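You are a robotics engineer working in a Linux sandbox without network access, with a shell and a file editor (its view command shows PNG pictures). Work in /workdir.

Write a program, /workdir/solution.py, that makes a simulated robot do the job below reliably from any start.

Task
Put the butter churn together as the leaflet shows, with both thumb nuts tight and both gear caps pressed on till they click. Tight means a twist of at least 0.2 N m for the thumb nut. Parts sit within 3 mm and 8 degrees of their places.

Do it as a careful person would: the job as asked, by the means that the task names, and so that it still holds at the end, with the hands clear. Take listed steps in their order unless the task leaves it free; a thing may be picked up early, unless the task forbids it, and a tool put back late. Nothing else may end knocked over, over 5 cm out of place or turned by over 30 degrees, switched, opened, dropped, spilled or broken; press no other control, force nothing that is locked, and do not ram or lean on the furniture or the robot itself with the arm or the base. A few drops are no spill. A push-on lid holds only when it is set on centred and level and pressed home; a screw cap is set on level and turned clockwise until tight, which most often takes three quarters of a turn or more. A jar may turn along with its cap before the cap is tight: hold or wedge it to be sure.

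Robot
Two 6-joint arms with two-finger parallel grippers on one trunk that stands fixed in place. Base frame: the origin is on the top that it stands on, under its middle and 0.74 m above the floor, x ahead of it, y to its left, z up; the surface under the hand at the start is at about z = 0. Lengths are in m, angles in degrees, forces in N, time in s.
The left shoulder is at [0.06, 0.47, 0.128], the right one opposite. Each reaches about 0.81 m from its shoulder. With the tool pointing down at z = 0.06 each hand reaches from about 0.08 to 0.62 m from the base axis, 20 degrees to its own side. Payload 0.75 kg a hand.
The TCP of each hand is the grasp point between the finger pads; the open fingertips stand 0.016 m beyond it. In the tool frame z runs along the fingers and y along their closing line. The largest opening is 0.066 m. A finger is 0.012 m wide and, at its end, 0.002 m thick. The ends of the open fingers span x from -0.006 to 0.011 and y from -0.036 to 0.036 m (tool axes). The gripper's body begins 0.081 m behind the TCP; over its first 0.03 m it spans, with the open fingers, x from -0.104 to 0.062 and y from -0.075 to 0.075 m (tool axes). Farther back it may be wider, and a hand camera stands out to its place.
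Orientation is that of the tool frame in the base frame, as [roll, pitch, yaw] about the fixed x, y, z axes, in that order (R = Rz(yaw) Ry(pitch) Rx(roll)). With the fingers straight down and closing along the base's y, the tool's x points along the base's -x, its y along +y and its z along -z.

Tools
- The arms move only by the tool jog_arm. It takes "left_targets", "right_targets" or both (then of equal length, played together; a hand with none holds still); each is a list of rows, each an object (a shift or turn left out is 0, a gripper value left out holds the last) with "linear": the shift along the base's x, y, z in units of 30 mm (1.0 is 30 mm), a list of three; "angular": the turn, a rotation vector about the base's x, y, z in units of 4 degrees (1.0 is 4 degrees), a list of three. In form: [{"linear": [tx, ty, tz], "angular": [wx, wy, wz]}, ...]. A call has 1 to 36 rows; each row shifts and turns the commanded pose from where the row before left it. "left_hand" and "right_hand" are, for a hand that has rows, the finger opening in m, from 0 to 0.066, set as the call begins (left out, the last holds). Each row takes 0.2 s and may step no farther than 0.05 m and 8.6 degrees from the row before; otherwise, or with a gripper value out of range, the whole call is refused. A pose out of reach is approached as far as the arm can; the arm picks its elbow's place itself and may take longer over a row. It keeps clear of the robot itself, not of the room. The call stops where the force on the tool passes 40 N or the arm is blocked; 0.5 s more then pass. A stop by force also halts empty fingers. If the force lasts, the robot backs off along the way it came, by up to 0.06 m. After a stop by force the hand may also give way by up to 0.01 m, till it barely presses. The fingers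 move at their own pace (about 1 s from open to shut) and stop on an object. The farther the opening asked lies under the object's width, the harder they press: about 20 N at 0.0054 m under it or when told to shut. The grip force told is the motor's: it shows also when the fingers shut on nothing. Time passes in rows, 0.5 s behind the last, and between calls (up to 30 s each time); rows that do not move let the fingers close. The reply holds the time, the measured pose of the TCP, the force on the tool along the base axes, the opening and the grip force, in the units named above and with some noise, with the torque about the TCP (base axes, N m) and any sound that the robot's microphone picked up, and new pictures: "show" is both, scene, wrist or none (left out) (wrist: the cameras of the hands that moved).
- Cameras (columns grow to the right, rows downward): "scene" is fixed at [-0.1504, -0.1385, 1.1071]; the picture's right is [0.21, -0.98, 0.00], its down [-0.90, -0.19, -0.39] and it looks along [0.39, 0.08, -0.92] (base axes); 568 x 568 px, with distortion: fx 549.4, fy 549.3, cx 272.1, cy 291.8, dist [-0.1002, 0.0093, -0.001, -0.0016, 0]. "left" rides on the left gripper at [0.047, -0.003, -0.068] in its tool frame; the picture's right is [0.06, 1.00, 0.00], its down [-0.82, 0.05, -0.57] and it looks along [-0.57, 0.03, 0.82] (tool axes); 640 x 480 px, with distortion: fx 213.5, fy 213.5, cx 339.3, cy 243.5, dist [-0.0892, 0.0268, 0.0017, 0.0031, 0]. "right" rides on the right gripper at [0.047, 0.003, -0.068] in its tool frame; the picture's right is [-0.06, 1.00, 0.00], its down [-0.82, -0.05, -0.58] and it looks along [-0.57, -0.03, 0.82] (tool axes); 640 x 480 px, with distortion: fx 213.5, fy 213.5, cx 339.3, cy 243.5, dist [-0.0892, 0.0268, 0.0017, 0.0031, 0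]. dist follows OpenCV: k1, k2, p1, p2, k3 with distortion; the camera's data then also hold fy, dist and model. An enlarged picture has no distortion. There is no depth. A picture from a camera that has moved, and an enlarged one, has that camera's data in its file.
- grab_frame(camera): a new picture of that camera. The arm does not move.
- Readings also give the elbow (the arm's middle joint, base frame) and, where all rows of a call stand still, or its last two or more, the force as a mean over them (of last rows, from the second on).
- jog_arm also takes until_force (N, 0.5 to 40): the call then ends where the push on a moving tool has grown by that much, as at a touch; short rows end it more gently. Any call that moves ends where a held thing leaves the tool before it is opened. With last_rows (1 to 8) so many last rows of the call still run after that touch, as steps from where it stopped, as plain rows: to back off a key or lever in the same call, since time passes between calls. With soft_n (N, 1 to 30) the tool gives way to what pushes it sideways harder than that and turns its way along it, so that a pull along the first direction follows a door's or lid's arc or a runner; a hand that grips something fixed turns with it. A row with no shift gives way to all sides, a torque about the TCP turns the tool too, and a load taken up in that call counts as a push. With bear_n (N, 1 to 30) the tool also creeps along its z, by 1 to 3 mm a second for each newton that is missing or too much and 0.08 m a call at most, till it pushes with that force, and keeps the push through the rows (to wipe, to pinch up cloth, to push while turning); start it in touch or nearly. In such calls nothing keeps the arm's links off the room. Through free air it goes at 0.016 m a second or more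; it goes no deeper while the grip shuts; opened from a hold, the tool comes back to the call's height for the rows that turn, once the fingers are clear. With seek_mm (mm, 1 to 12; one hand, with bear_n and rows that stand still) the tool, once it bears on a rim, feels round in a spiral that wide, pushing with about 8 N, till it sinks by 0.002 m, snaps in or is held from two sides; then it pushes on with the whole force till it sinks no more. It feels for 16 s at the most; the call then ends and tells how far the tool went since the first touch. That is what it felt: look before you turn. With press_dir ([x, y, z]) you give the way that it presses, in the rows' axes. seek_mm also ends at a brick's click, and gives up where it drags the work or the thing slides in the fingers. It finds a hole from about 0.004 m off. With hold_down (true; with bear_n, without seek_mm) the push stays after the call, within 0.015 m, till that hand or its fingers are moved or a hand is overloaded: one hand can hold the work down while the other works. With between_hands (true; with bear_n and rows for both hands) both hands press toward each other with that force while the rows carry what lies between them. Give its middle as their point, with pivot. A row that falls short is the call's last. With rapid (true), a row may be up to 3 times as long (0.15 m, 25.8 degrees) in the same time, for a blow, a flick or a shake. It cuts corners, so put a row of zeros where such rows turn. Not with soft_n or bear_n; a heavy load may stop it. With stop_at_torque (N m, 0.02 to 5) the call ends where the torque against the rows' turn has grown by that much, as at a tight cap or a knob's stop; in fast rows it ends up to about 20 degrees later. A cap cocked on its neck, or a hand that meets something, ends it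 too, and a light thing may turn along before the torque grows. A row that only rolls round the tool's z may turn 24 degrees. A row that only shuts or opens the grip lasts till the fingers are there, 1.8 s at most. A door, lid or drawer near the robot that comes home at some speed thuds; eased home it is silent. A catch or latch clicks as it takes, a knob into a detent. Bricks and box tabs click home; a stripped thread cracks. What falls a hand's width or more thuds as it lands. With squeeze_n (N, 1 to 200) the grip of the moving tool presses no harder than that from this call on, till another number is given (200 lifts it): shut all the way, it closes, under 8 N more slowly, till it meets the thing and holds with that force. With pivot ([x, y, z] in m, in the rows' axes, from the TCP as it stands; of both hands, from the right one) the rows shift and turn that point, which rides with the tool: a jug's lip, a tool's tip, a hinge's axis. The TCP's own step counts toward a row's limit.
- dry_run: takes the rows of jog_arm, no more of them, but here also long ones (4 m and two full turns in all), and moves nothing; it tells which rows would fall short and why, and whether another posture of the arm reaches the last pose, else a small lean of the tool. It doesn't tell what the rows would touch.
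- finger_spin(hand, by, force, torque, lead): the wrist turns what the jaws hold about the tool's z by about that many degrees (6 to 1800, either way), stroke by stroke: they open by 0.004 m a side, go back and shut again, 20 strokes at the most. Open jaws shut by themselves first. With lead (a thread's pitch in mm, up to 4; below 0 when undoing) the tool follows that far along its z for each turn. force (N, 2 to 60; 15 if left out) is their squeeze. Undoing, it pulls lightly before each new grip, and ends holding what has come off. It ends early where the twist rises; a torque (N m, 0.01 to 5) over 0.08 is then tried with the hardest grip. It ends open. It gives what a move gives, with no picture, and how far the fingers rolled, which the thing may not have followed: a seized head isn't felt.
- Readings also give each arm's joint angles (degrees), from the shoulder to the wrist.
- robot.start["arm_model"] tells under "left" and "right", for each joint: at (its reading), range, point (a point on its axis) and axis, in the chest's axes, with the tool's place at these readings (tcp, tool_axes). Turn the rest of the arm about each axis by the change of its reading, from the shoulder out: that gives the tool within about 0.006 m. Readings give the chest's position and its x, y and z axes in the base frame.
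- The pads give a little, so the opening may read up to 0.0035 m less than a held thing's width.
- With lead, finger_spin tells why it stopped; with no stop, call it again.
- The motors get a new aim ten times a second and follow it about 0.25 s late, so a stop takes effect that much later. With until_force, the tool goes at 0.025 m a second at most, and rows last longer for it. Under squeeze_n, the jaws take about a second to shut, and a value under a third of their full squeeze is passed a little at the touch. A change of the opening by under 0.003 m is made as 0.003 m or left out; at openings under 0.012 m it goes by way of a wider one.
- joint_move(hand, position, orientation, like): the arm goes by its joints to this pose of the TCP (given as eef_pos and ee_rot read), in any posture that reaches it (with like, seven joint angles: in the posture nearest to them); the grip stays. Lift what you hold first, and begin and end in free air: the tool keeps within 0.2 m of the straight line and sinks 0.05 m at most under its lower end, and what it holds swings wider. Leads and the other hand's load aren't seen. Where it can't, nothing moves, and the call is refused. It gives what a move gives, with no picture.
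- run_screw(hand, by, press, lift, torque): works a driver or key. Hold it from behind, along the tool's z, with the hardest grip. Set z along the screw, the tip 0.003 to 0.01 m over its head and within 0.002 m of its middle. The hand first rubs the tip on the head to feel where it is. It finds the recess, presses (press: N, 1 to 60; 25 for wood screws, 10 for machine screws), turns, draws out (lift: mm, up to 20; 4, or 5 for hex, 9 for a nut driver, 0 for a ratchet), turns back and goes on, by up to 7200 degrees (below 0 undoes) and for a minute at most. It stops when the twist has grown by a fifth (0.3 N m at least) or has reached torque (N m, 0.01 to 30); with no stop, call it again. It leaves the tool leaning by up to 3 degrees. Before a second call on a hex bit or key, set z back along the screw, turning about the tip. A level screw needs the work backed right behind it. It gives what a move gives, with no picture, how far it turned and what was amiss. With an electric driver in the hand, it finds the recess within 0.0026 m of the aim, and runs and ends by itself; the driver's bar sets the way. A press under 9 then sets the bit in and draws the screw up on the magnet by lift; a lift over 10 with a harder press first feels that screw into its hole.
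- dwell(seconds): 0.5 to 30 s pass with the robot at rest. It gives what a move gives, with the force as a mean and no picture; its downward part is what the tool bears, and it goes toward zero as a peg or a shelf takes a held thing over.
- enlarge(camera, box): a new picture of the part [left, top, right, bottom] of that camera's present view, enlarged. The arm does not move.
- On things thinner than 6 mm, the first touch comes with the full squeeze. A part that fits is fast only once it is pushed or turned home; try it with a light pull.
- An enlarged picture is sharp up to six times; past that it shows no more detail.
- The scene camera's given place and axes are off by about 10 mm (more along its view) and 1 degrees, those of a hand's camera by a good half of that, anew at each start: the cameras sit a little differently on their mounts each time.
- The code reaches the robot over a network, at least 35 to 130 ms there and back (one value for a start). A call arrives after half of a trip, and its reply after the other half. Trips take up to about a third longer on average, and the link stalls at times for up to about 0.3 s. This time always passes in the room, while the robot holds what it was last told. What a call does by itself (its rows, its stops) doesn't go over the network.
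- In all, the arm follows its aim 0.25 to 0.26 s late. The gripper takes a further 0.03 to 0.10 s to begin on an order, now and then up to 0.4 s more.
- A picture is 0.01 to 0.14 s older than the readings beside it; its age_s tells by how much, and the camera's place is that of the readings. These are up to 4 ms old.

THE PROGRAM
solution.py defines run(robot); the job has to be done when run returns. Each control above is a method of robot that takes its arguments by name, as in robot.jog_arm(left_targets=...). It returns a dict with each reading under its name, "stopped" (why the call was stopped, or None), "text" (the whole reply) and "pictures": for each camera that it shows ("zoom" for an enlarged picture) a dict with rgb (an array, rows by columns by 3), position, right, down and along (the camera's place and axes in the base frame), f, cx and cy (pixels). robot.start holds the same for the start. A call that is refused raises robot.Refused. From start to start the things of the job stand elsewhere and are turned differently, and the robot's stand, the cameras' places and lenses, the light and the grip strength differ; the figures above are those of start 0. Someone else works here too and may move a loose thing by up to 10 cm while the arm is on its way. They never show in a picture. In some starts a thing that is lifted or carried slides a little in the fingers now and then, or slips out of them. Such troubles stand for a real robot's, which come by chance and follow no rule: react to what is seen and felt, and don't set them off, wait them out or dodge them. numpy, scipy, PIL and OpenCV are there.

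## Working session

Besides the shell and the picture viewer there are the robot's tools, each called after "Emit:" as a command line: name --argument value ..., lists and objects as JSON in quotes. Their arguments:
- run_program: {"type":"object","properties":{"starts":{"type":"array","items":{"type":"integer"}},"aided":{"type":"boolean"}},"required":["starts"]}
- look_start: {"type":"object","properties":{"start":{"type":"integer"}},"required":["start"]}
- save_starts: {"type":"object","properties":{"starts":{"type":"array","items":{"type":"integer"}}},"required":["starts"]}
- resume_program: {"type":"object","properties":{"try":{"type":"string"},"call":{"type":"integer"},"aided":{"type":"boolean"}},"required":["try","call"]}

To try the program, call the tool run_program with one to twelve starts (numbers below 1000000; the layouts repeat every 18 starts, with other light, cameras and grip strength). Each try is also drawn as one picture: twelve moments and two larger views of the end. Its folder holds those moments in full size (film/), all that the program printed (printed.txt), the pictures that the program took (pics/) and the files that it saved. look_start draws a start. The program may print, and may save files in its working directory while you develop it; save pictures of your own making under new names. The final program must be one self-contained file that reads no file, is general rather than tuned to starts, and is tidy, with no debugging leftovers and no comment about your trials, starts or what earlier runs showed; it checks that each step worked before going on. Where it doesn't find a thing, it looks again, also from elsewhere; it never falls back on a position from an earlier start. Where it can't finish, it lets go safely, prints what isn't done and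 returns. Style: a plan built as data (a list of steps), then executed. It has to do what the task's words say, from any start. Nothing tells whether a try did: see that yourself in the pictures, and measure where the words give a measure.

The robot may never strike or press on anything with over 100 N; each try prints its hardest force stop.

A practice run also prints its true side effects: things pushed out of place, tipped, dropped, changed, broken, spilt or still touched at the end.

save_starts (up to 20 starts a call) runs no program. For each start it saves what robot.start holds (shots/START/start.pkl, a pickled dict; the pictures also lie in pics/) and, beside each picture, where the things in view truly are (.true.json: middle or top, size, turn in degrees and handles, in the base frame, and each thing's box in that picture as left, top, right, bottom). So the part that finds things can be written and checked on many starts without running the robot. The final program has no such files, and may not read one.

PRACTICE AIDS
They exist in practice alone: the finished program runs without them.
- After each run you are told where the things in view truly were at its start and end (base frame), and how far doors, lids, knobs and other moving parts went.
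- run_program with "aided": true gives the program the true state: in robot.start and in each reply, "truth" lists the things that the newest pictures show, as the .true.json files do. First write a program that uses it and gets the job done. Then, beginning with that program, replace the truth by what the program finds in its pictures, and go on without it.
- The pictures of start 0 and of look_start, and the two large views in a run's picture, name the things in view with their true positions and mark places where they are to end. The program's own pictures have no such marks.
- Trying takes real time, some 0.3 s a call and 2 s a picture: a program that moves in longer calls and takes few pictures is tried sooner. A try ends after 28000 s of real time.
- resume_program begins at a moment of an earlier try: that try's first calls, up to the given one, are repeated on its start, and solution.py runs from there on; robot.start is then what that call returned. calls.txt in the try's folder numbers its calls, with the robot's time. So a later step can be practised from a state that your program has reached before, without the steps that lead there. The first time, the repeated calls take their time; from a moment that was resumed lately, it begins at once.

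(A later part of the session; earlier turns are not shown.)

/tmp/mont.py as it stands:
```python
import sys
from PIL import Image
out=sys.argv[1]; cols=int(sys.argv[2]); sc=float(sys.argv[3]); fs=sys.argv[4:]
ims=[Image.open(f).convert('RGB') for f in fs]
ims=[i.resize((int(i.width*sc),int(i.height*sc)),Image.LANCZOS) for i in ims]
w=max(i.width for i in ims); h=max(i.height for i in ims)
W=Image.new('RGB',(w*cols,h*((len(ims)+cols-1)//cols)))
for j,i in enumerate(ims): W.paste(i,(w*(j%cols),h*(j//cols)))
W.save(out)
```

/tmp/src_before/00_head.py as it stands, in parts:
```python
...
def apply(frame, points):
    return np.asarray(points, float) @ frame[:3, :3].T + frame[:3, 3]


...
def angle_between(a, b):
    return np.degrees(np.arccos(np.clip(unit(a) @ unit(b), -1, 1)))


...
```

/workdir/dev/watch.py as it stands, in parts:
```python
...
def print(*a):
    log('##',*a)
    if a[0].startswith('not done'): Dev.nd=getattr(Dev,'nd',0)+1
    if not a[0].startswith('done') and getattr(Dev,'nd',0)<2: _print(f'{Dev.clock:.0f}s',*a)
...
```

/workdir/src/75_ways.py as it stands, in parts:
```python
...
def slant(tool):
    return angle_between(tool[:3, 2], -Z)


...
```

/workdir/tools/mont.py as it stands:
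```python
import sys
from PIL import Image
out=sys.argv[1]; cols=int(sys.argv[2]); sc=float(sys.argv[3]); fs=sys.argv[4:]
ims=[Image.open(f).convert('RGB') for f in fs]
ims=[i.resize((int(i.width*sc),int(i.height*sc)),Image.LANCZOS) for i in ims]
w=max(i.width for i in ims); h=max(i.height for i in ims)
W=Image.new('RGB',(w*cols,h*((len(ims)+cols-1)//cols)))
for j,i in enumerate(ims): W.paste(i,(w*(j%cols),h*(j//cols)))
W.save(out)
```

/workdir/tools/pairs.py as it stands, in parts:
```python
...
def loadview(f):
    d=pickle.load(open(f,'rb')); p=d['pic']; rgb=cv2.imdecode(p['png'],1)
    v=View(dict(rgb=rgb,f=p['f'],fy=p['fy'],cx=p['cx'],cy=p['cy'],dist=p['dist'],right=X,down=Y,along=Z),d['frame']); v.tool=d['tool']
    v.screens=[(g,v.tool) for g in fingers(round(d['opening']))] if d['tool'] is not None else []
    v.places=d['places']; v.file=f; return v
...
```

```bash
cd /workdir && grep -H -B2 'INSPECT bushing' runs/032_*/log.txt | sed -E 's/runs.032_//; s/.log.txt.//' | grep -v '^--' | cut -c1-175 | grep -v 'INSPECT'
```

```text
start19[975 1283s]   fit churn churn s=0.48 n=684 d= [-0.6 -0.3  0.6  0.1  0.  -0.3] at [324.2 -48.5   0. ] yaw -87 tilt 0.1
start19[975 1283s]   fit fitted bushing s=0.82 n=139 d= [ 0.8 -0.3  0.4  0.2 -0.4  3. ] at [324.9 -49.3 119.7] yaw -41 tilt 0.5
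start23[996 1123s]   fit churn churn s=0.47 n=574 d= [-1.3 -0.6  0.5 -0.1  0.1 -0.1] at [296.7   2.2  -1.2] yaw -93 tilt 0.1
start23[996 1123s]   fit fitted bushing s=0.81 n=207 d= [-0.5 -0.2  5.   0.1  1.7 -1.4] at [296.    1.6 122.7] yaw 13 tilt 1.7
start28[1083 1472s]   fit churn churn s=0.51 n=533 d= [-0.3 -0.2  0.3  0.   0.1 -0.2] at [316.9 -43.9  -0.2] yaw -92 tilt 0.1
start28[1083 1472s]   fit fitted bushing s=0.77 n=151 d= [0.3 0.3 0.2 0.1 0.2 0.7] at [317.2 -44.  119.4] yaw -90 tilt 0.2
start36[1011 1210s]   fit churn churn s=0.50 n=584 d= [ 0.1 -0.   0.1  0.  -0.1 -0.2] at [273.7   5.7  -1. ] yaw -82 tilt 0.1
start36[1011 1210s]   fit fitted bushing s=0.81 n=146 d= [-0.9 -0.8  0.6 -0.5  0.5  1.2] at [274.2   5.2 118.7] yaw 144 tilt 0.7
start40[1096 1424s]   fit churn churn s=0.50 n=548 d= [ 0.2 -0.   0.2  0.   0.   0.1] at [ 321.7 -140.7   -0.1] yaw -90 tilt 0.0
start40[1096 1424s]   fit fitted bushing s=0.72 n=156 d= [ 0.   0.   0.6 -0.3  0.3  2. ] at [ 322.  -141.2  119.5] yaw -31 tilt 0.4
start41[1028 1212s]   fit churn churn s=0.40 n=556 d= [-0.   0.2  0.2 -0.   0.  -0.4] at [297.1   0.7  -3.4] yaw -90 tilt 0.0
start41[1028 1212s]   fit fitted bushing s=0.75 n=205 d= [-0.4 -0.5  3.9 -0.1  0.4 -0.1] at [296.3  -0.7 119.5] yaw 15 tilt 0.4
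start42[1154 1420s]   fit churn churn s=0.46 n=557 d= [-1.  -0.7 -0.9 -0.1 -0.   0.9] at [315.5  -2.9  -1.1] yaw -93 tilt 0.1
start42[1154 1420s]   fit fitted bushing s=0.76 n=206 d= [-0.  -0.6  2.7  0.1  0.3  5.2] at [314.6  -3.3 120.8] yaw 33 tilt 0.3
start43[1086 1469s]   fit churn churn s=0.48 n=542 d= [0.2 0.  0.4 0.1 0.  0.3] at [ 314.4 -151.2   -1.7] yaw -88 tilt 0.1
start43[1086 1469s]   fit fitted bushing s=0.79 n=154 d= [ 1.1  0.4  1.3  0.3 -0.1  3.1] at [ 316.4 -150.1  118.4] yaw -25 tilt 0.3
start44[939 1178s]   fit churn churn s=0.50 n=729 d= [-0.9 -0.6 -0.7 -0.1 -0.  -0.1] at [320.5 -37.5  -2.7] yaw -88 tilt 0.1
start44[939 1178s]   fit fitted bushing s=0.77 n=181 d= [ 0.6  0.5  1.4 -0.2 -0.6  0.6] at [321.  -37.4 117.6] yaw -89 tilt 0.6
start45[982 1211s]   fit churn churn s=0.53 n=615 d= [-0.6  0.   0.1 -0.1 -0.  -0.5] at [321.  -40.   -1.7] yaw -90 tilt 0.1
start45[982 1211s]   fit fitted bushing s=0.81 n=198 d= [ 0.8 -0.4  1.7  0.1 -0.   4.1] at [321.2 -41.4 118.8] yaw -58 tilt 0.1
```

```bash
cd /workdir && python3 tools/mont.py /tmp/a.png 4 0.7 runs/032_start23/dbg/*_996_fitted*.jpg runs/032_start41/dbg/*_1028_fitted*.jpg runs/032_start23/dbg/*_996_churn*.jpg runs/032_start19/dbg/*_975_fitted*.jpg; cat > /tmp/t.py <<'E'
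exec(open('/workdir/tools/pairs.py').read())
for run,call in (('032_start23',996),('032_start41',1028),('032_start19',975),('032_start42',1154)):
    vs=[loadview(f) for f in sorted(glob.glob(f'/workdir/runs/{run}/dbg/*_{call}_fitted*.pkl'))]
    p=apply(vs[0].places[0],12*Z); print(run,[ (v.eye-p).round() for v in vs],'angle %.0f'%angle_between(vs[0].eye-p,vs[1].eye-p),[round(slant(v.tool)) for v in vs])
E
python3 /tmp/t.py
```

```text
032_start23 [array([-102.,   23.,  169.]), array([ -1.,  85., 156.])] angle 36 [10, 9]
032_start41 [array([-103.,   17.,  157.]), array([ -2.,  80., 146.])] angle 39 [10, 9]
032_start19 [array([-97.,  60., 155.]), array([ 32., 107., 146.])] angle 43 [21, 20]
032_start42 [array([-102.,   17.,  172.]), array([ -1.,  79., 157.])] angle 36 [11, 9]
```

View /tmp/a.png

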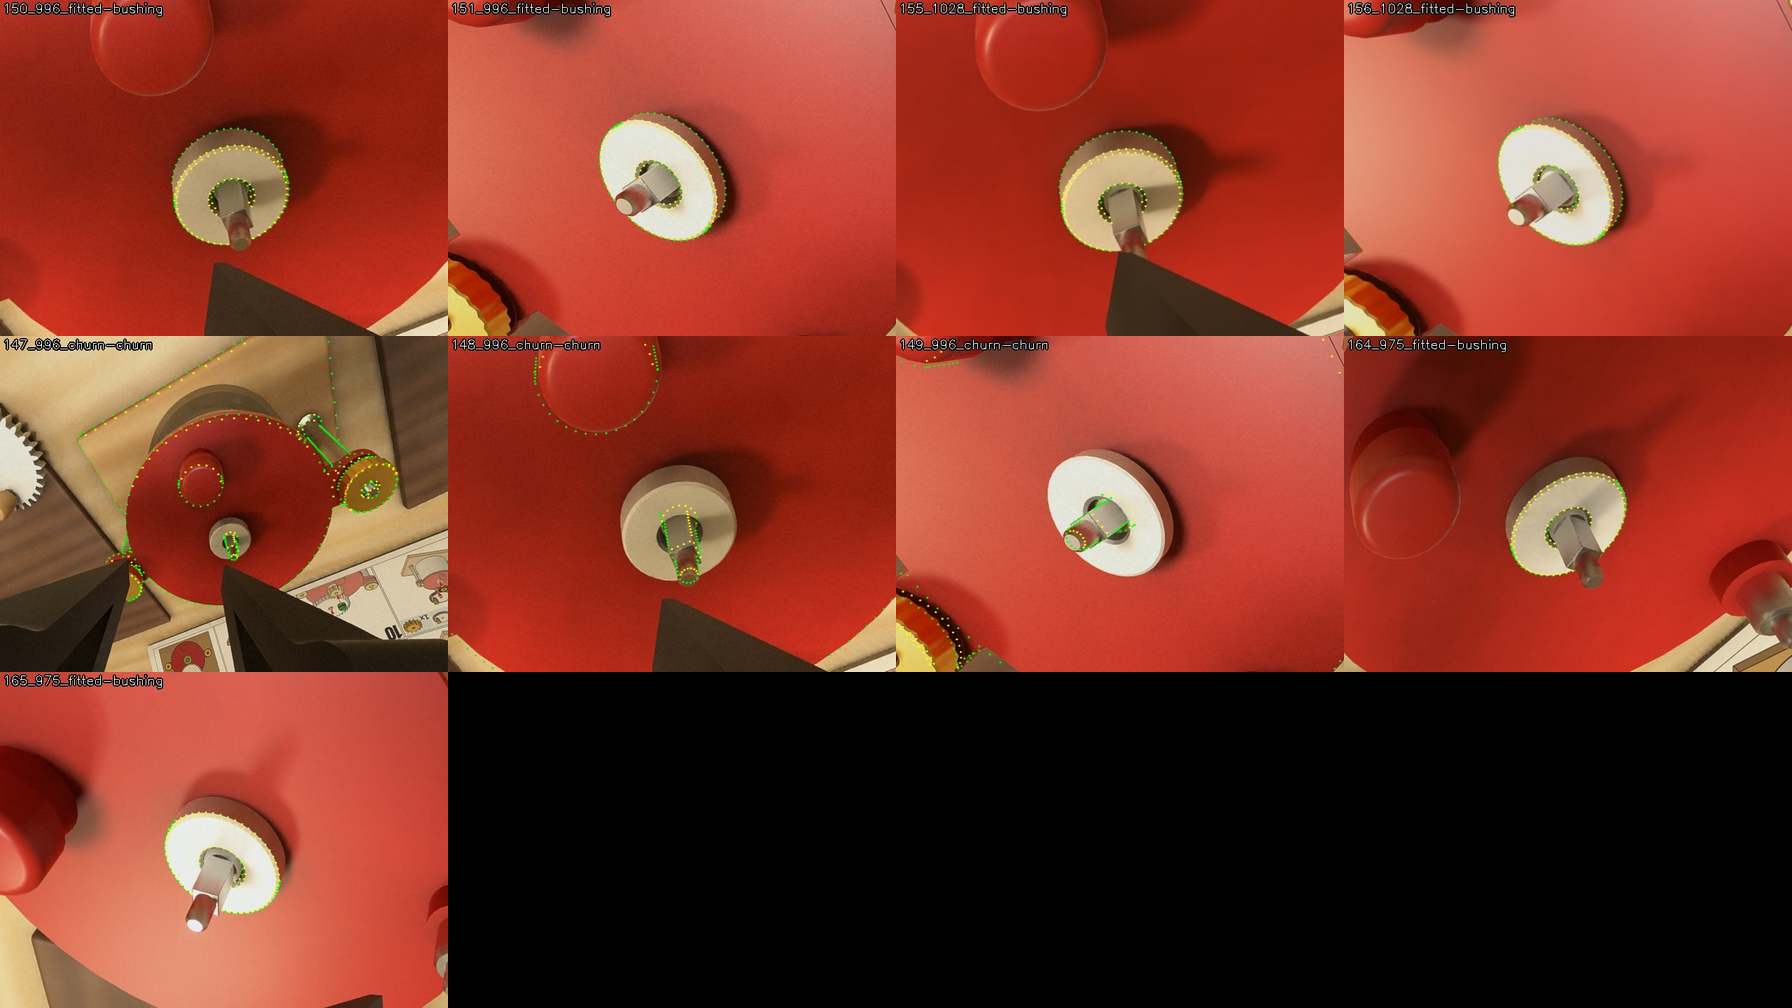

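```bash
cd /workdir; wc -l src/*.py; cat src/85_steps.py
```

```text
   111 src/00_head.py
   184 src/10_shape.py
   213 src/20_view.py
   179 src/30_parts.py
   279 src/40_arm.py
   136 src/50_calibrate.py
   158 src/60_scene.py
   223 src/70_measure.py
   231 src/72_search.py
   175 src/75_ways.py
   203 src/80_hands.py
   269 src/85_steps.py
    89 src/90_job.py
  2450 total


# ---------------------------------------------------------------- putting a part on

SHAFT_PLAY = 5


@dataclass(eq=False)
class Seat:
    """The place of a part, `at` a point of its host. The part meets its guide `entry` mm above that
    and may be let go up to `drop` mm above it, to slide home by its weight. Till it is fastened it
    may stand `proud` by so many mm."""

    kind: Kind
    host: Kind
    at: tuple
    entry: float
    drop: float = 0
    proud: float = 5

    def place(self, scene):
        """The seat, on the plumb line through the guide's mouth."""
        host = scene.fitted(self.host)[0].place
        spin = heading(host) + (meshing(scene) if self.kind is WHEEL else 0)
        return pose(apply(host, self.at + self.entry * Z) - self.entry * Z) @ turn(Z, spin)

    def ends(self, place):
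        return [(drop / 8, shift(z=drop) @ place @ turn(Z, spin), self.entry + 10 - drop)
                for spin in range(0, 360, self.kind.period or 15) for drop in {0, self.drop / 2, self.drop}]


def meshing(scene):
    """By how many degrees the crank wheel has to be turned on the lid to mesh with the small gear."""
    gear, lid = (heading(scene.fitted(kind)[0].place) for kind in (GEAR, LID))
    return -wrapped(gear - lid, GEAR.ripple) * WHEEL.ripple / GEAR.ripple


def measure_guide(scene, arm, seat, hover):
    """Measures the churn, and the part that bears the guide, by close looks at the guide's mouth."""
    stand, host = scene.fitted(STAND)[0], scene.fitted(seat.host)[0]
    mouth = apply(seat.place(scene), (seat.entry - 5) * Z)
    views = stereo(scene, arm, hover, churn_shape(scene), stand.place, [mouth], 32)
    measure_churn(scene, views, 0.3, 8)
    if host is not stand:
        prior = firmness(0.4, 0.3, 1, 5) if host.kind is SHAFT else firmness(0.6, 0.3, 0.2, 0.3)
        host.place = measure_fitted(scene, views, host, [host.place], prior, 2).place


def bring(scene, arm, seat):
    """Brings the held part above its guide and measures both. Gives the part's turn on its seat,
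    and the height above the seat at which it may be let go."""
    thing, place = arm.load, seat.place(scene)
    cost, end = Planner(scene, thing).best_end(arm, thing.grip, seat.ends(place))
    if cost == np.inf:
        raise Setback(f"the {thing.kind.name} sits askew in the fingers")
    within = inverse(place) @ end
    spin, drop = pose(axes=within), within[2, 3]
    stand = scene.fitted(STAND)[0]

    def hover_at(height):
        tool = seat.place(scene) @ spin @ inverse(thing.grip)
        tool = arm.raised(tool, tool[2, 3] + height)
        scene.travel(arm, tool)
        return tool

    if thing.kind is SHAFT:
        hover = hover_at(STUD_TOP + 10 - place[2, 3])
        measure_churn(scene, stereo(scene, arm, hover, STAND.shape, stand.place, [stand.middle], 100), 2, 15)
    hover = hover_at(seat.entry + 28)
    measure_load(arm)
    if thing.kind is not LID:
        measure_guide(scene, arm, seat, hover)
    hover_at(seat.entry + 28)
    return spin, drop


def square_up(scene, arm):
    """Turns the held part, and with it the shaft, square to the stand. The turn goes on by the
    play between the two and comes back."""
    shaft, tool, part = scene.fitted(SHAFT)[0], arm.tool, arm.tool @ arm.load.grip
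    square = heading(scene.fitted(STAND)[0].place)
    askew, own = (wrapped(heading(place) - square, 90) for place in (shaft.place, part))
    if max(abs(askew), abs(own)) > 2.5:
        for beyond in np.sign(askew) * SHAFT_PLAY * np.array([1, 1, 0, 0]):
            arm.go(pose(part[:3, 3]) @ turn(Z, -own - beyond) @ pose(-part[:3, 3]) @ tool, 2)
        shaft.place = shaft.place @ turn(Z, -askew)


def lower(scene, arm, seat):
    """Lowers the held part on its guide. Where it catches, it is wiggled, or lifted a little and
    tried again a shade to the side."""
    kind = seat.kind
    spin, drop = bring(scene, arm, seat)
    place, height = seat.place(scene) @ spin, seat.entry + 4
    offsets = (0, 0), (0, 0), *polar(1.1, np.array([0, 120, 240])), *polar(1.8, np.array([60, 180, 300]))
    for offset, phase in zip(offsets, (0, 1.5, -1.5, 3, -3, 4.5, -4.5, 0)):
        if not measure_load(arm):
            raise Setback(f"the {kind.name} cannot be made out in the fingers")
        descent = Descent(arm, shift(*offset) @ place @ turn(Z, phase * (kind is WHEEL)) @ inverse(arm.load.grip))
        slack = min(arm.slack(shift(z=level) @ descent.goal) for level in (height, drop))
        if slack < 0 or angle_between(arm.tool[:3, 2], descent.goal[:3, 2]) > 12:
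            raise Setback(f"the {kind.name} has tipped in the fingers")
        descent.approach(height, 0.7)
        descent.sink(max(height - 8, drop), 2)
        for degrees in (0, 7, 14) if kind.period == 90 else (0,):
            if degrees:
                descent.wiggle(place[:3, 3], degrees)
            if descent.sink(drop or -1.5, 3.5) or descent.height < drop + seat.proud:
                descent.ease()
                if kind in (PADDLE, GEAR):
                    square_up(scene, arm)
                if kind in (LID, WHEEL) and measure_load(arm) and arm.load.tilt > 7:
                    raise Setback(f"the {kind.name} has caught and tipped in the fingers")
                return
        height = descent.height + 3
        descent.ease(9)
    raise Setback(f"the {kind.name} does not go on")


def inspect(scene, arm, seat, thing):
    """Looks at the part. Gives its height above its seat, which is endless if it is not on its
    guide, and its place."""
    kind, stand = thing.kind, scene.fitted(STAND)[0]

    def home():
        place = seat.place(scene)
        return place @ turn(Z, heading(inverse(place) @ thing.place))

    views = stereo(scene, arm, arm.raised(arm.tool, churn_top(scene) + 35), kind.shape, home(),
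                   [apply(home(), kind.middle)], max(1.15 * kind.size + 10, 35))
    overview = arm.picture(apply(stand.place, 100 * Z), 110)
    measure_churn(scene, [overview, *views], 2, 10, [] if thing.fitted else [(kind.shape, home())])
    heights = np.linspace(0, seat.entry, 2 + int(seat.entry / 8))
    guesses = [guess for height in heights for guess in spun(kind, shift(z=height) @ home())]
    found = measure_fitted(scene, views, thing, guesses, firmness(1.5, 5, 2, 5), 0)
    miss, tilt = difference(home(), found.place), angle_between(found.place[:3, 2], Z)
    guided = found.score > 0.3 and np.linalg.norm(miss[:2]) < 2.8 and tilt < 6 and miss[2] > -4
    return miss[2] if guided else np.inf, found.place


def check(scene, seat, arm=None):
    """Makes sure that the part is on its guide, if need be by a second look from another side.
    Tells how high it stands above its seat."""
    thing = scene.seated[seat]
    for _ in range(2):
        if arm is None:
            point = np.r_[seat.place(scene)[:2, 3], churn_top(scene) + 45]
            tools = [tool for tool in overlooking(point) if all(twist(tool, other.tool) > 35 for other in scene.arms)]
            arm, hover = Planner(scene, thing).best_pose(tools, 0, 66)
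            scene.travel(arm, hover, 66)
        height, place = inspect(scene, arm, seat, thing)
        if height < seat.proud:
            thing.place, thing.fitted, thing.seen_by = pose(place[:3, 3]) @ turn(Z, heading(place)), True, arm
            return height
        arm = None
    thing.place, thing.fitted, thing.seen_by = place, False, None
    del scene.seated[seat]
    raise Setback(f"the {thing.kind.name} is not on its seat")


def put_on(scene, seat):
    """Takes a part, puts it on its guide and sees that it has gone down."""
    if seat in scene.seated:
        return check(scene, seat)
    if not scene.loose(seat.kind):
        raise Lost(f"no {seat.kind.name} is to be seen")
    arm = fetch(scene, seat)
    thing, clicks = arm.load, arm.clicks
    try:
        lower(scene, arm, seat)
    except Lost:
        if arm.load or np.linalg.norm((thing.place - seat.place(scene))[:2, 3]) > 12:
            raise
    scene.seated[seat] = thing
    let_go(arm, max(churn_top(scene), apply(thing.place, seat.kind.height * Z)[2]) + 35)
    thing.clicked = arm.clicks > clicks
    check(scene, seat, arm)
    scene.misses.clear()


# ---------------------------------------------------------------- fastening

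def come_above(scene, seat, tools, jaws):
    """Brings the handiest arm above one of the tool poses, which are given from the part's origin.
    Gives the descent to that pose."""
    thing = scene.seated[seat]
    arm, tool = Planner(scene, thing).best_pose([pose(thing.place[:3, 3]) @ tool for tool in tools], 30, jaws)
    tool = pose(-thing.place[:3, 3]) @ tool
    if thing.seen_by is not arm:
        scene.travel(arm, pose(thing.place[:3, 3] + 30 * Z) @ tool, 50)
        check(scene, seat, arm)
    scene.travel(arm, pose(thing.place[:3, 3] + 25 * Z) @ tool, jaws)
    thing.seen_by = None
    return Descent(arm, pose(thing.place[:3, 3]) @ tool)


NUT_PINCH, WRIST_END, PROOF_STROKE, LAST_STROKE = 20 * Z, 166, 36, 20
FIRST_TWIST, PROOF_TWISTS = 0.15, (0.28, 0.28, 0.27, 0.26, 0.25, 0.24, 0.23, 0.22, 0.21, 0.21)


def pinch_nut(scene, arm, nut, firmly):
    """Winds the open hand back well above the lid, centres it on the nut by sight and shuts it. The
    nut is on the wrist's axis or, to be held firmly, in the middle of the pads."""
    arm.grip(NUT.width + 12)
    arm.go(pose(nut.place[:3, 3] + NUT_PINCH + 5 * Z, arm.tool), 10)
    arm.roll(-WRIST_END - arm.spin, 22)
    view = arm.picture(nut.middle, 30)
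    found = best_fit([view], NUT.shape, spun(NUT, nut.place), firmness(3, 1.5, 0.5, 8), 10)
    if found.score < 0.4:
        raise Setback("the thumb nut is not to be seen between the fingers")
    move_churn(scene, shift(*(found.place - nut.place)[:2, 3]) @ scene.fitted(STAND)[0].place)
    nut.place = pose(found.place[:3, 3]) @ turn(Z, heading(found.place))
    tool = upright(nut.place[:3, 3] + NUT_PINCH, heading(arm.tool @ turn(Y, 180)))
    arm.settle(tool @ shift(x=-PAD[0] if firmly else -0.5), 1.2)
    arm.grip(0)
    if abs(arm.opening - NUT.width) > 5:
        raise Setback("the fingers did not shut on the thumb nut")


def tighten(scene, seat):
    """Runs the nut down in long strokes, which also draw the stand back to where it stood. Once the
    nut resists, it gets short slow strokes, till it has twice taken more than the twist that makes
    it tight; less is asked each time that the fingers slip. Two last strokes without a stop give
    it all the twist that the fingers can."""
    tools = [upright(NUT_PINCH, azimuth) for azimuth in range(-180, 180, 30)]
    descent = come_above(scene, seat, tools, NUT.width + 12)
    arm, nut, home = descent.arm, scene.seated[seat], descent.goal
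    descent.approach(12, 1.5)
    descent.sink(1, 6)
    asked, proofs, resists = list(PROOF_TWISTS), 0, False
    for stroke in range(30):
        if proofs == 2 or not asked:
            break
        pinch_nut(scene, arm, nut, resists)
        if resists:
            resists = arm.roll(PROOF_STROKE, 2, stop_at_torque=asked.pop(0))
            proofs += resists
        else:
            way = np.r_[limited((home - nut.place)[:2, 3], 4), -1 if stroke else -5]
            resists = arm.roll(WRIST_END - arm.spin, 10, way, stop_at_torque=FIRST_TWIST)
    for _ in range(2):
        pinch_nut(scene, arm, nut, True)
        arm.roll(LAST_STROKE, 2)
    let_go(arm, churn_top(scene) + 35)
    if check(scene, seat, arm) > 3.8:
        raise Setback("the thumb nut is not yet down")
    if not proofs:
        raise Doubt("the thumb nut was not felt to be tight")


def press(scene, seat):
    """Presses on the cap with the shut fingertips, harder each time, till it clicks."""
    tools = [upright(CAP.height * Z, azimuth, lean) @ pose(-FINGERTIP)
             for azimuth in range(-180, 180, 15) for lean in (0, 10, 20)]
    descent = come_above(scene, seat, tools, 0)
    arm, cap, clicks = descent.arm, scene.seated[seat], descent.arm.clicks
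    descent.approach(4, 0.8)
    if descent.sink(-seat.proud, patience=6):
        raise Setback("the fingertips did not meet the gear cap")
    for force in (13, 18) if cap.clicked else (13, 18, 24):
        if arm.clicks == clicks:
            arm.hold(15, bear_n=force, press_dir=[0, 0, -1])
    arm.back_off()
    let_go(arm, churn_top(scene) + 35)
    cap.clicked |= arm.clicks > clicks
    arm.grip(40)
    check(scene, seat, arm)
    if not cap.clicked:
        raise Doubt("the gear cap was not heard to click")
```

```bash
cd /workdir; cat src/90_job.py; cat src/70_measure.py
```

```text
# ---------------------------------------------------------------- the job

@dataclass(eq=False)
class Step:
    words: str
    action: object
    seat: Seat


NUT_LEVEL = LID_LEVEL + LID_THICKNESS - 0.8
LEFT_POST = Seat(NUT, STAND, (-POST_SPAN, 0, NUT_LEVEL), 18.5, proud=11)
RIGHT_POST = Seat(NUT, STAND, (POST_SPAN, 0, NUT_LEVEL), 18.5, proud=11)
SHAFT_PIN = Seat(CAP, SHAFT, (0, 0, 122), 8)
AXLE_PIN = Seat(CAP, LID, (*AXLE, 28), 8)

PLAN = [
    Step("stand the shaft in the jar's bearing", put_on, Seat(SHAFT, STAND, (0, 0, BEARING_TOP - 20), 20)),
    Step("slide a paddle onto the shaft", put_on, Seat(PADDLE, SHAFT, (0, 0, 24), 106, drop=28)),
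    Step("slide the spacer onto the shaft", put_on, Seat(SPACER, SHAFT, (0, 0, 46), 84, drop=24)),
    Step("slide the other paddle onto the shaft", put_on, Seat(PADDLE, SHAFT, (0, 0, 60), 70, drop=12)),
    Step("set the lid onto the posts", put_on, Seat(LID, STAND, (0, 0, LID_LEVEL), 24.5)),
    Step("set a thumb nut onto the left post", put_on, LEFT_POST),
    Step("tighten the left thumb nut", tighten, LEFT_POST),
    Step("set the other thumb nut onto the right post", put_on, RIGHT_POST),
    Step("tighten the right thumb nut", tighten, RIGHT_POST),
    Step("slide the bushing into the lid", put_on, Seat(BUSHING, SHAFT, (0, 0, 92.2), 37.8)),
    Step("set the small gear onto the shaft", put_on, Seat(GEAR, SHAFT, (0, 0, 108.6), 21.4)),
    Step("set the crank wheel onto the lid's axle", put_on, Seat(WHEEL, LID, (*AXLE, BOSS_TOP), 22.8)),
    Step("set a gear cap onto the shaft", put_on, SHAFT_PIN),
    Step("press the shaft's cap home", press, SHAFT_PIN),
    Step("set the other gear cap onto the axle", put_on, AXLE_PIN),
    Step("press the axle's cap home", press, AXLE_PIN),
]
DOUBTS_FOR_A_STEP, SETBACKS_FOR_A_STEP, SETBACKS_IN_ALL = 3, 8, 24


def free_hands(scene, seat):
    """Sets down what a hand holds, and draws a hand that is at work up and away."""
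    for arm in scene.arms:
        if arm.load:
            put_aside(scene, arm, seat)
        elif scene.travel_room(arm, arm.tool, scene.obstacles()) < 12:
            let_go(arm, arm.tool[2, 3] + 40)


def open_steps(scene, done):
    """The steps still to do; a part that has come off has to be put on again."""
    return [step for step in PLAN if step not in done or step.seat not in scene.seated]


def run(robot):
    scene, done, setbacks, lost = Scene(robot), [], [], True
    while steps := open_steps(scene, done):
        step = steps[0]
        if setbacks.count(step) >= SETBACKS_FOR_A_STEP or len(setbacks) >= SETBACKS_IN_ALL:
            break
        try:
            free_hands(scene, step.seat)
            if lost:
                survey(scene, [seat.kind for seat in {later.seat for later in steps} - {*scene.seated}])
            lost = False
            step.action(scene, step.seat)
            done.append(step)
            print(f"done: {step.words}")
        except (Setback, robot.Refused) as trouble:
            print(f"setback ({step.words}): {trouble}")
            setbacks.append(step)
            lost = lost or isinstance(trouble, Lost)
            if isinstance(trouble, Doubt) and setbacks.count(step) >= DOUBTS_FOR_A_STEP:
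                done.append(step)
                print(f"not proven: {step.words}")
    finish(scene, steps)


def finish(scene, steps):
    """Empties and parks the hands, and tells what is not done."""
    for attempt in range(5):
        with suppress(Setback, scene.robot.Refused):
            for arm in scene.arms:
                if arm.load and attempt >= 2:
                    set_down_at_once(arm)
            free_hands(scene, (steps or PLAN)[0].seat)
            for arm in scene.arms:
                scene.park(arm)
            break
    for step in steps:
        print(f"not done: {step.words}")


# ---------------------------------------------------------------- close looks

CLOSE, FAR = (16, 10, 7, 5, 3), (6, 4, 3, 2.5, 2)
VIEWPOINTS = [(0, 0), *polar(22, np.arange(4) * 90), *polar(45, np.arange(8) * 45 + 22), *polar(75, np.arange(8) * 45)]


def merit(found):
    return (found.score - 0.15) * found.count ** 0.4


def rough_fits(views, shape, guesses, prior, reach, screens, reaches):
    """Fits from the guesses and from their likeliest shifts by up to `reach` mm, each with its
    guess; the best comes first."""
    starts = [(guess, guess) for guess in guesses] if len(guesses) < 20 else []
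    shifted = [(score, guess, place) for guess in guesses if reach
               for score, place in slide(views[0], shape, guess, reach, screens, keep=2)]
    starts += [entry[1:] for entry in sorted(shifted, key=lambda entry: -entry[0])[:24]]
    found = [(fit(views, shape, place, prior, reaches, screens, guess), guess)
             for guess, place in starts or [(guesses[0], guesses[0])]]
    return sorted(found, key=lambda pair: -merit(pair[0]))


def best_fit(views, shape, guesses, prior, reach, screens=(), reaches=CLOSE):
    rough = rough_fits(views, shape, guesses, prior, reach, screens, reaches[:2])
    fine = [fit(views, shape, found.place, prior, reaches[2:], screens, guess) for found, guess in rough[:5]]
    for found in fine:
        singles = [fit([view], shape, found.place, firmness(0.5, 0.5, 0.3, 0.3), reaches[2:], screens)
                   for view in views]
        found.score = sum(one.score * one.count for one in singles) / (sum(one.count for one in singles) + 1e-9)
    return max(fine, key=merit)


def triangulate(views, kind, place, reach, screens):
    """Moves the part to where the views' lines of sight to it meet. Gives that place, and the views
    each moved by the little that its line misses it."""
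    middle, lines = apply(place, kind.middle), []
    for view in views:
        found, _ = rough_fits([view], kind.shape, [place], firmness(5, 5, 2, 2), reach, screens, CLOSE[1:4])[0]
        point = apply(found.place, kind.middle)
        ray = unit(point - view.eye)
        lines.append((np.eye(3) - np.outer(ray, ray), point - middle))
    way = np.linalg.solve(sum(across for across, _ in lines) + 0.003 * np.eye(3),
                          sum(across @ point for across, point in lines))
    misses = [limited(across @ (way - point), 1.3) for across, point in lines]
    return pose(way) @ place, [view.shifted(miss) for view, miss in zip(views, misses)]


def spun(kind, place):
    """The place, and those near it that a fit could not tell from it by itself."""
    shares = (0, -1, 1) if 0 < kind.ripple < 45 else (0,)
    return [place @ turn(Z, share * kind.ripple / 3) for share in shares]


def insight(view, shape, place, point, radius):
    """How much the shape's edges near that point tell of its position, as an information matrix.
    It counts for little unless the picture holds all that is near."""
    trace = Trace(view, shape, place, limit=400)
    if not len(trace.points):
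        return 1e-3 * np.eye(3)
    near = np.exp(-np.sum((apply(place, trace.points) - point) ** 2, 1) / radius ** 2)
    whole = view.shows(point + radius * np.vstack([np.eye(3), -np.eye(3)])).mean() ** 6
    slopes = trace.jacobian(place)[:, :3]
    return whole * (slopes.T * trace.weight * near) @ slopes + 1e-3 * np.eye(3)


def stereo(scene, arm, base, shape, place, points, radius):
    """Takes pictures of the shape round each of the points, from those two poses near `base` that
    tell most. The last ones taken come first."""
    obstacles, options = scene.obstacles(), []
    for offset in VIEWPOINTS:
        tools = (shift(*offset, up) @ base for up in (0, 20, 45, 80))
        tool = next((t for t in tools if arm.slack(t) > 2 and scene.travel_room(arm, t, obstacles) > 17), None)
        if tool is not None:
            view = arm.foreseen(tool)
            options.append((tool, np.array([insight(view, shape, place, point, 0.7 * radius) for point in points])))
    pairs = sorted(combinations(options, 2), key=lambda two: np.einsum("kii->", np.linalg.inv(two[0][1] + two[1][1])))
    pair = next((two for two in pairs[:40] if all(arm.reaches(tool) for tool, _ in two)), None)
    if pair is None:
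        raise Setback("there is no place to look from")
    views = []
    for tool, _ in sorted(pair, key=lambda option: -gap(option[0], base)):
        scene.travel(arm, tool)
        views += [arm.picture(point, radius) for point in points]
    return views[::-1]


def spins(kind):
    """Turns about the part's axis, so many that a fit from one of them finds the true one."""
    span = kind.period or kind.ripple
    if not span:
        return [np.eye(4)]
    return [turn(Z, spin) for spin in np.arange(0, span, np.clip(kind.ripple / 3, span / 32, 15))]


def tumbles(kind):
    """Turns to all the directions that the part's axis may have."""
    count = int(np.clip(0.12 * kind.size ** 2, 70, 400)) if kind.tumble > 45 else 170
    heights = 1 - 2 * (np.arange(count) + 0.5) / count
    directions = np.c_[polar(np.sqrt(1 - heights ** 2), 137.508 * np.arange(count)), heights]
    rolls = spins(kind)[:{GEAR: 3, NUT: 1, SHAFT: 1}.get(kind)]
    return [swing(Z, direction) @ roll for direction in directions if angle_between(direction, Z) < kind.tumble + 3
            for roll in rolls]


def mistakable(kind):
    """Moves that leave much of the part's outline as it was."""
    if kind is SHAFT:
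        return [shift(z=along) @ kind.turned(turn(X, flip)) for along in range(-24, 25, 6) for flip in (0, 180)]
    return spins(kind) + ([kind.turned(turn(X, 180))] if kind.tumble == 180 else [])


def find_pose(views, kind, guesses, reach, screens):
    """Finds how a part of that kind lies: in each view alone, and then in all of them."""
    vague, rough = firmness(10, 10, 12, 8), firmness(4, 4, 8, 8)
    leads = [found.place for view in views
             for found, _ in rough_fits([view], kind.shape, guesses, vague, reach, screens, CLOSE[:3])[:2]]
    best = []
    for _ in range(2):
        options = [triangulate(views, kind, place, reach, screens) for place in leads]
        options = [(fit(seen, kind.shape, place, rough, CLOSE, screens), seen) for place, seen in options]
        found, seen = max(options + best, key=lambda option: merit(option[0]))
        best = [(found, seen)]
        others = [found.place @ move for move in mistakable(kind)]
        leads = [best_fit(seen, kind.shape, others, firmness(4, 4, 5, 5), 3, screens).place]
    return found if kind is not GEAR else keyed(seen, found, screens)


def keyed(views, gear, screens=()):
    """The gear's fit, turned by whole teeth so that its square hole fits too."""
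    firm = firmness(0.1, 0.1, 0.1, 0.5)
    scores = {spin: fit(views, GEAR_HOLE, gear.place @ turn(Z, spin), firm, (4, 3), screens).score
              for spin in (0, -GEAR.ripple, GEAR.ripple)}
    gear.place = gear.place @ turn(Z, max(scores, key=lambda spin: scores[spin] + 0.06 * (spin == 0)))
    return gear


def measure_loose(scene, arm, thing, base):
    """Finds how a loose part lies, and makes sure that it is the right part."""
    views = stereo(scene, arm, base, thing.kind.shape, thing.place, [thing.middle], 1.15 * thing.kind.size + 16)
    thing.place, thing.seen_by = recognise(scene, views, thing), arm


def recognise(scene, views, thing):
    kind = thing.kind
    screens = [(other.kind.shape, other.place) for other in scene.fitted() if gap(other.place, thing.place) < 200]

    def search(other, middle, turns, reach=18):
        guesses = [scene.rested(other, pose(middle) @ axes @ pose(-other.middle)) for axes in turns]
        return find_pose(views, other, guesses, reach, screens)

    known = pose(axes=thing.place)
    leaning = [turn(np.r_[polar(1, 45 * i), 0], tip) @ known for i in range(8) for tip in (7, 14) if kind.size > 30]
    found = search(kind, thing.middle, spun(kind, known) + spins(kind) + leaning)
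    needed = (0.4 if kind is LID else 0.46) - 0.04 * min(scene.letdowns(kind, thing.middle), 2)
    if found.score < needed + 0.06 or kind.size < 20 and angle_between(found.place[:3, 2], Z) > 4:
        found = max(found, search(kind, thing.middle, tumbles(kind)), key=merit)
    middle = apply(found.place, kind.middle)
    rivals = [search(other, middle, [pose(axes=found.place) @ spin for spin in spins(other)[:3]], 4)
              for other in LOOKALIKES if kind in LOOKALIKES and other is not kind]
    twins = [other for other in scene.fitted(kind) if np.linalg.norm(other.middle - middle) < 12]
    if found.score < needed or found.count < 70 or twins or any(rival.score > found.score + 0.05 for rival in rivals):
        scene.false_hints.append((kind, thing.middle))
        raise Lost(f"the {kind.name} is not where it was seen")
    return kind.alike(found.place, swing(Z, Z + 0.3 * scene.homeward(middle)))


def measure_load(arm):
    """Finds how the part sits in the fingers; False if it cannot be made out."""
    thing, kind = arm.load, arm.load.kind
    if arm.opening < min(kind.width, kind.height) - 5:
        arm.unload()
        raise Lost(f"the {kind.name} is not in the fingers")
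    view = arm.picture(apply(arm.tool @ thing.grip, kind.middle), 1.3 * kind.size + 4)
    view.screens = [screen for screen in view.screens if screen[0] is not kind.shape]
    found = best_fit([view], kind.shape, spun(kind, view.tool @ thing.grip), firmness(2, 2, 4, 5), 6)
    if found.score < 0.5:
        pivots = [pose(PAD) @ turn(Y, tip) @ pose(-PAD) for tip in (-32, -20, -10, 10, 20, 32)]
        found = max(found, best_fit([view], kind.shape, [view.tool @ pivot @ thing.grip for pivot in pivots],
                                    firmness(4, 4, 6, 6), 10), key=merit)
    if kind is GEAR:
        found = keyed([view], found)
    if found.score > 0.36:
        thing.grip = inverse(view.tool) @ kind.alike(found.place, view.tool @ thing.grip)
    thing.place = view.tool @ thing.grip
    return found.score > 0.36


def churn_shape(scene):
    """All that is put together so far, in the stand's frame."""
    stand, *parts = scene.fitted()
    shape = STAND.shape
    for part in parts:
        within = inverse(stand.place) @ part.place
        shape = shape.joined(part.kind.shape, pose(within[:3, 3]) @ turn(Z, heading(within)))
    return shape


def churn_top(scene):
    return max(apply(part.place, part.kind.height * Z)[2] for part in scene.fitted())


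def measure_churn(scene, views, spin, reach, screens=()):
    """Finds the place of the stand with all that is on it; `spin` is how well its turn is known."""
    shape, place = churn_shape(scene), scene.fitted(STAND)[0].place
    level = pose(place[:3, 3]) @ turn(Z, heading(place))
    guesses = [level @ turn(Z, share * spin) for share in ((0, -2, 2) if spin > 1 else (0,))]
    found = best_fit(views, shape, guesses, firmness(reach / 2, 1.5, 0.05, spin), reach, screens)
    if found.score < 0.24:
        raise Lost("the stand is not where it was")
    move_churn(scene, found.place)


def move_churn(scene, place):
    correction = place @ inverse(scene.fitted(STAND)[0].place)
    for thing in {*scene.fitted(), *scene.seated.values()}:
        thing.place = correction @ thing.place


def measure_fitted(scene, views, thing, guesses, prior, reach):
    screens = [(other.kind.shape, other.place) for other in scene.fitted() if other is not thing]
    return best_fit(views, thing.kind.shape, guesses, prior, reach, screens)
```

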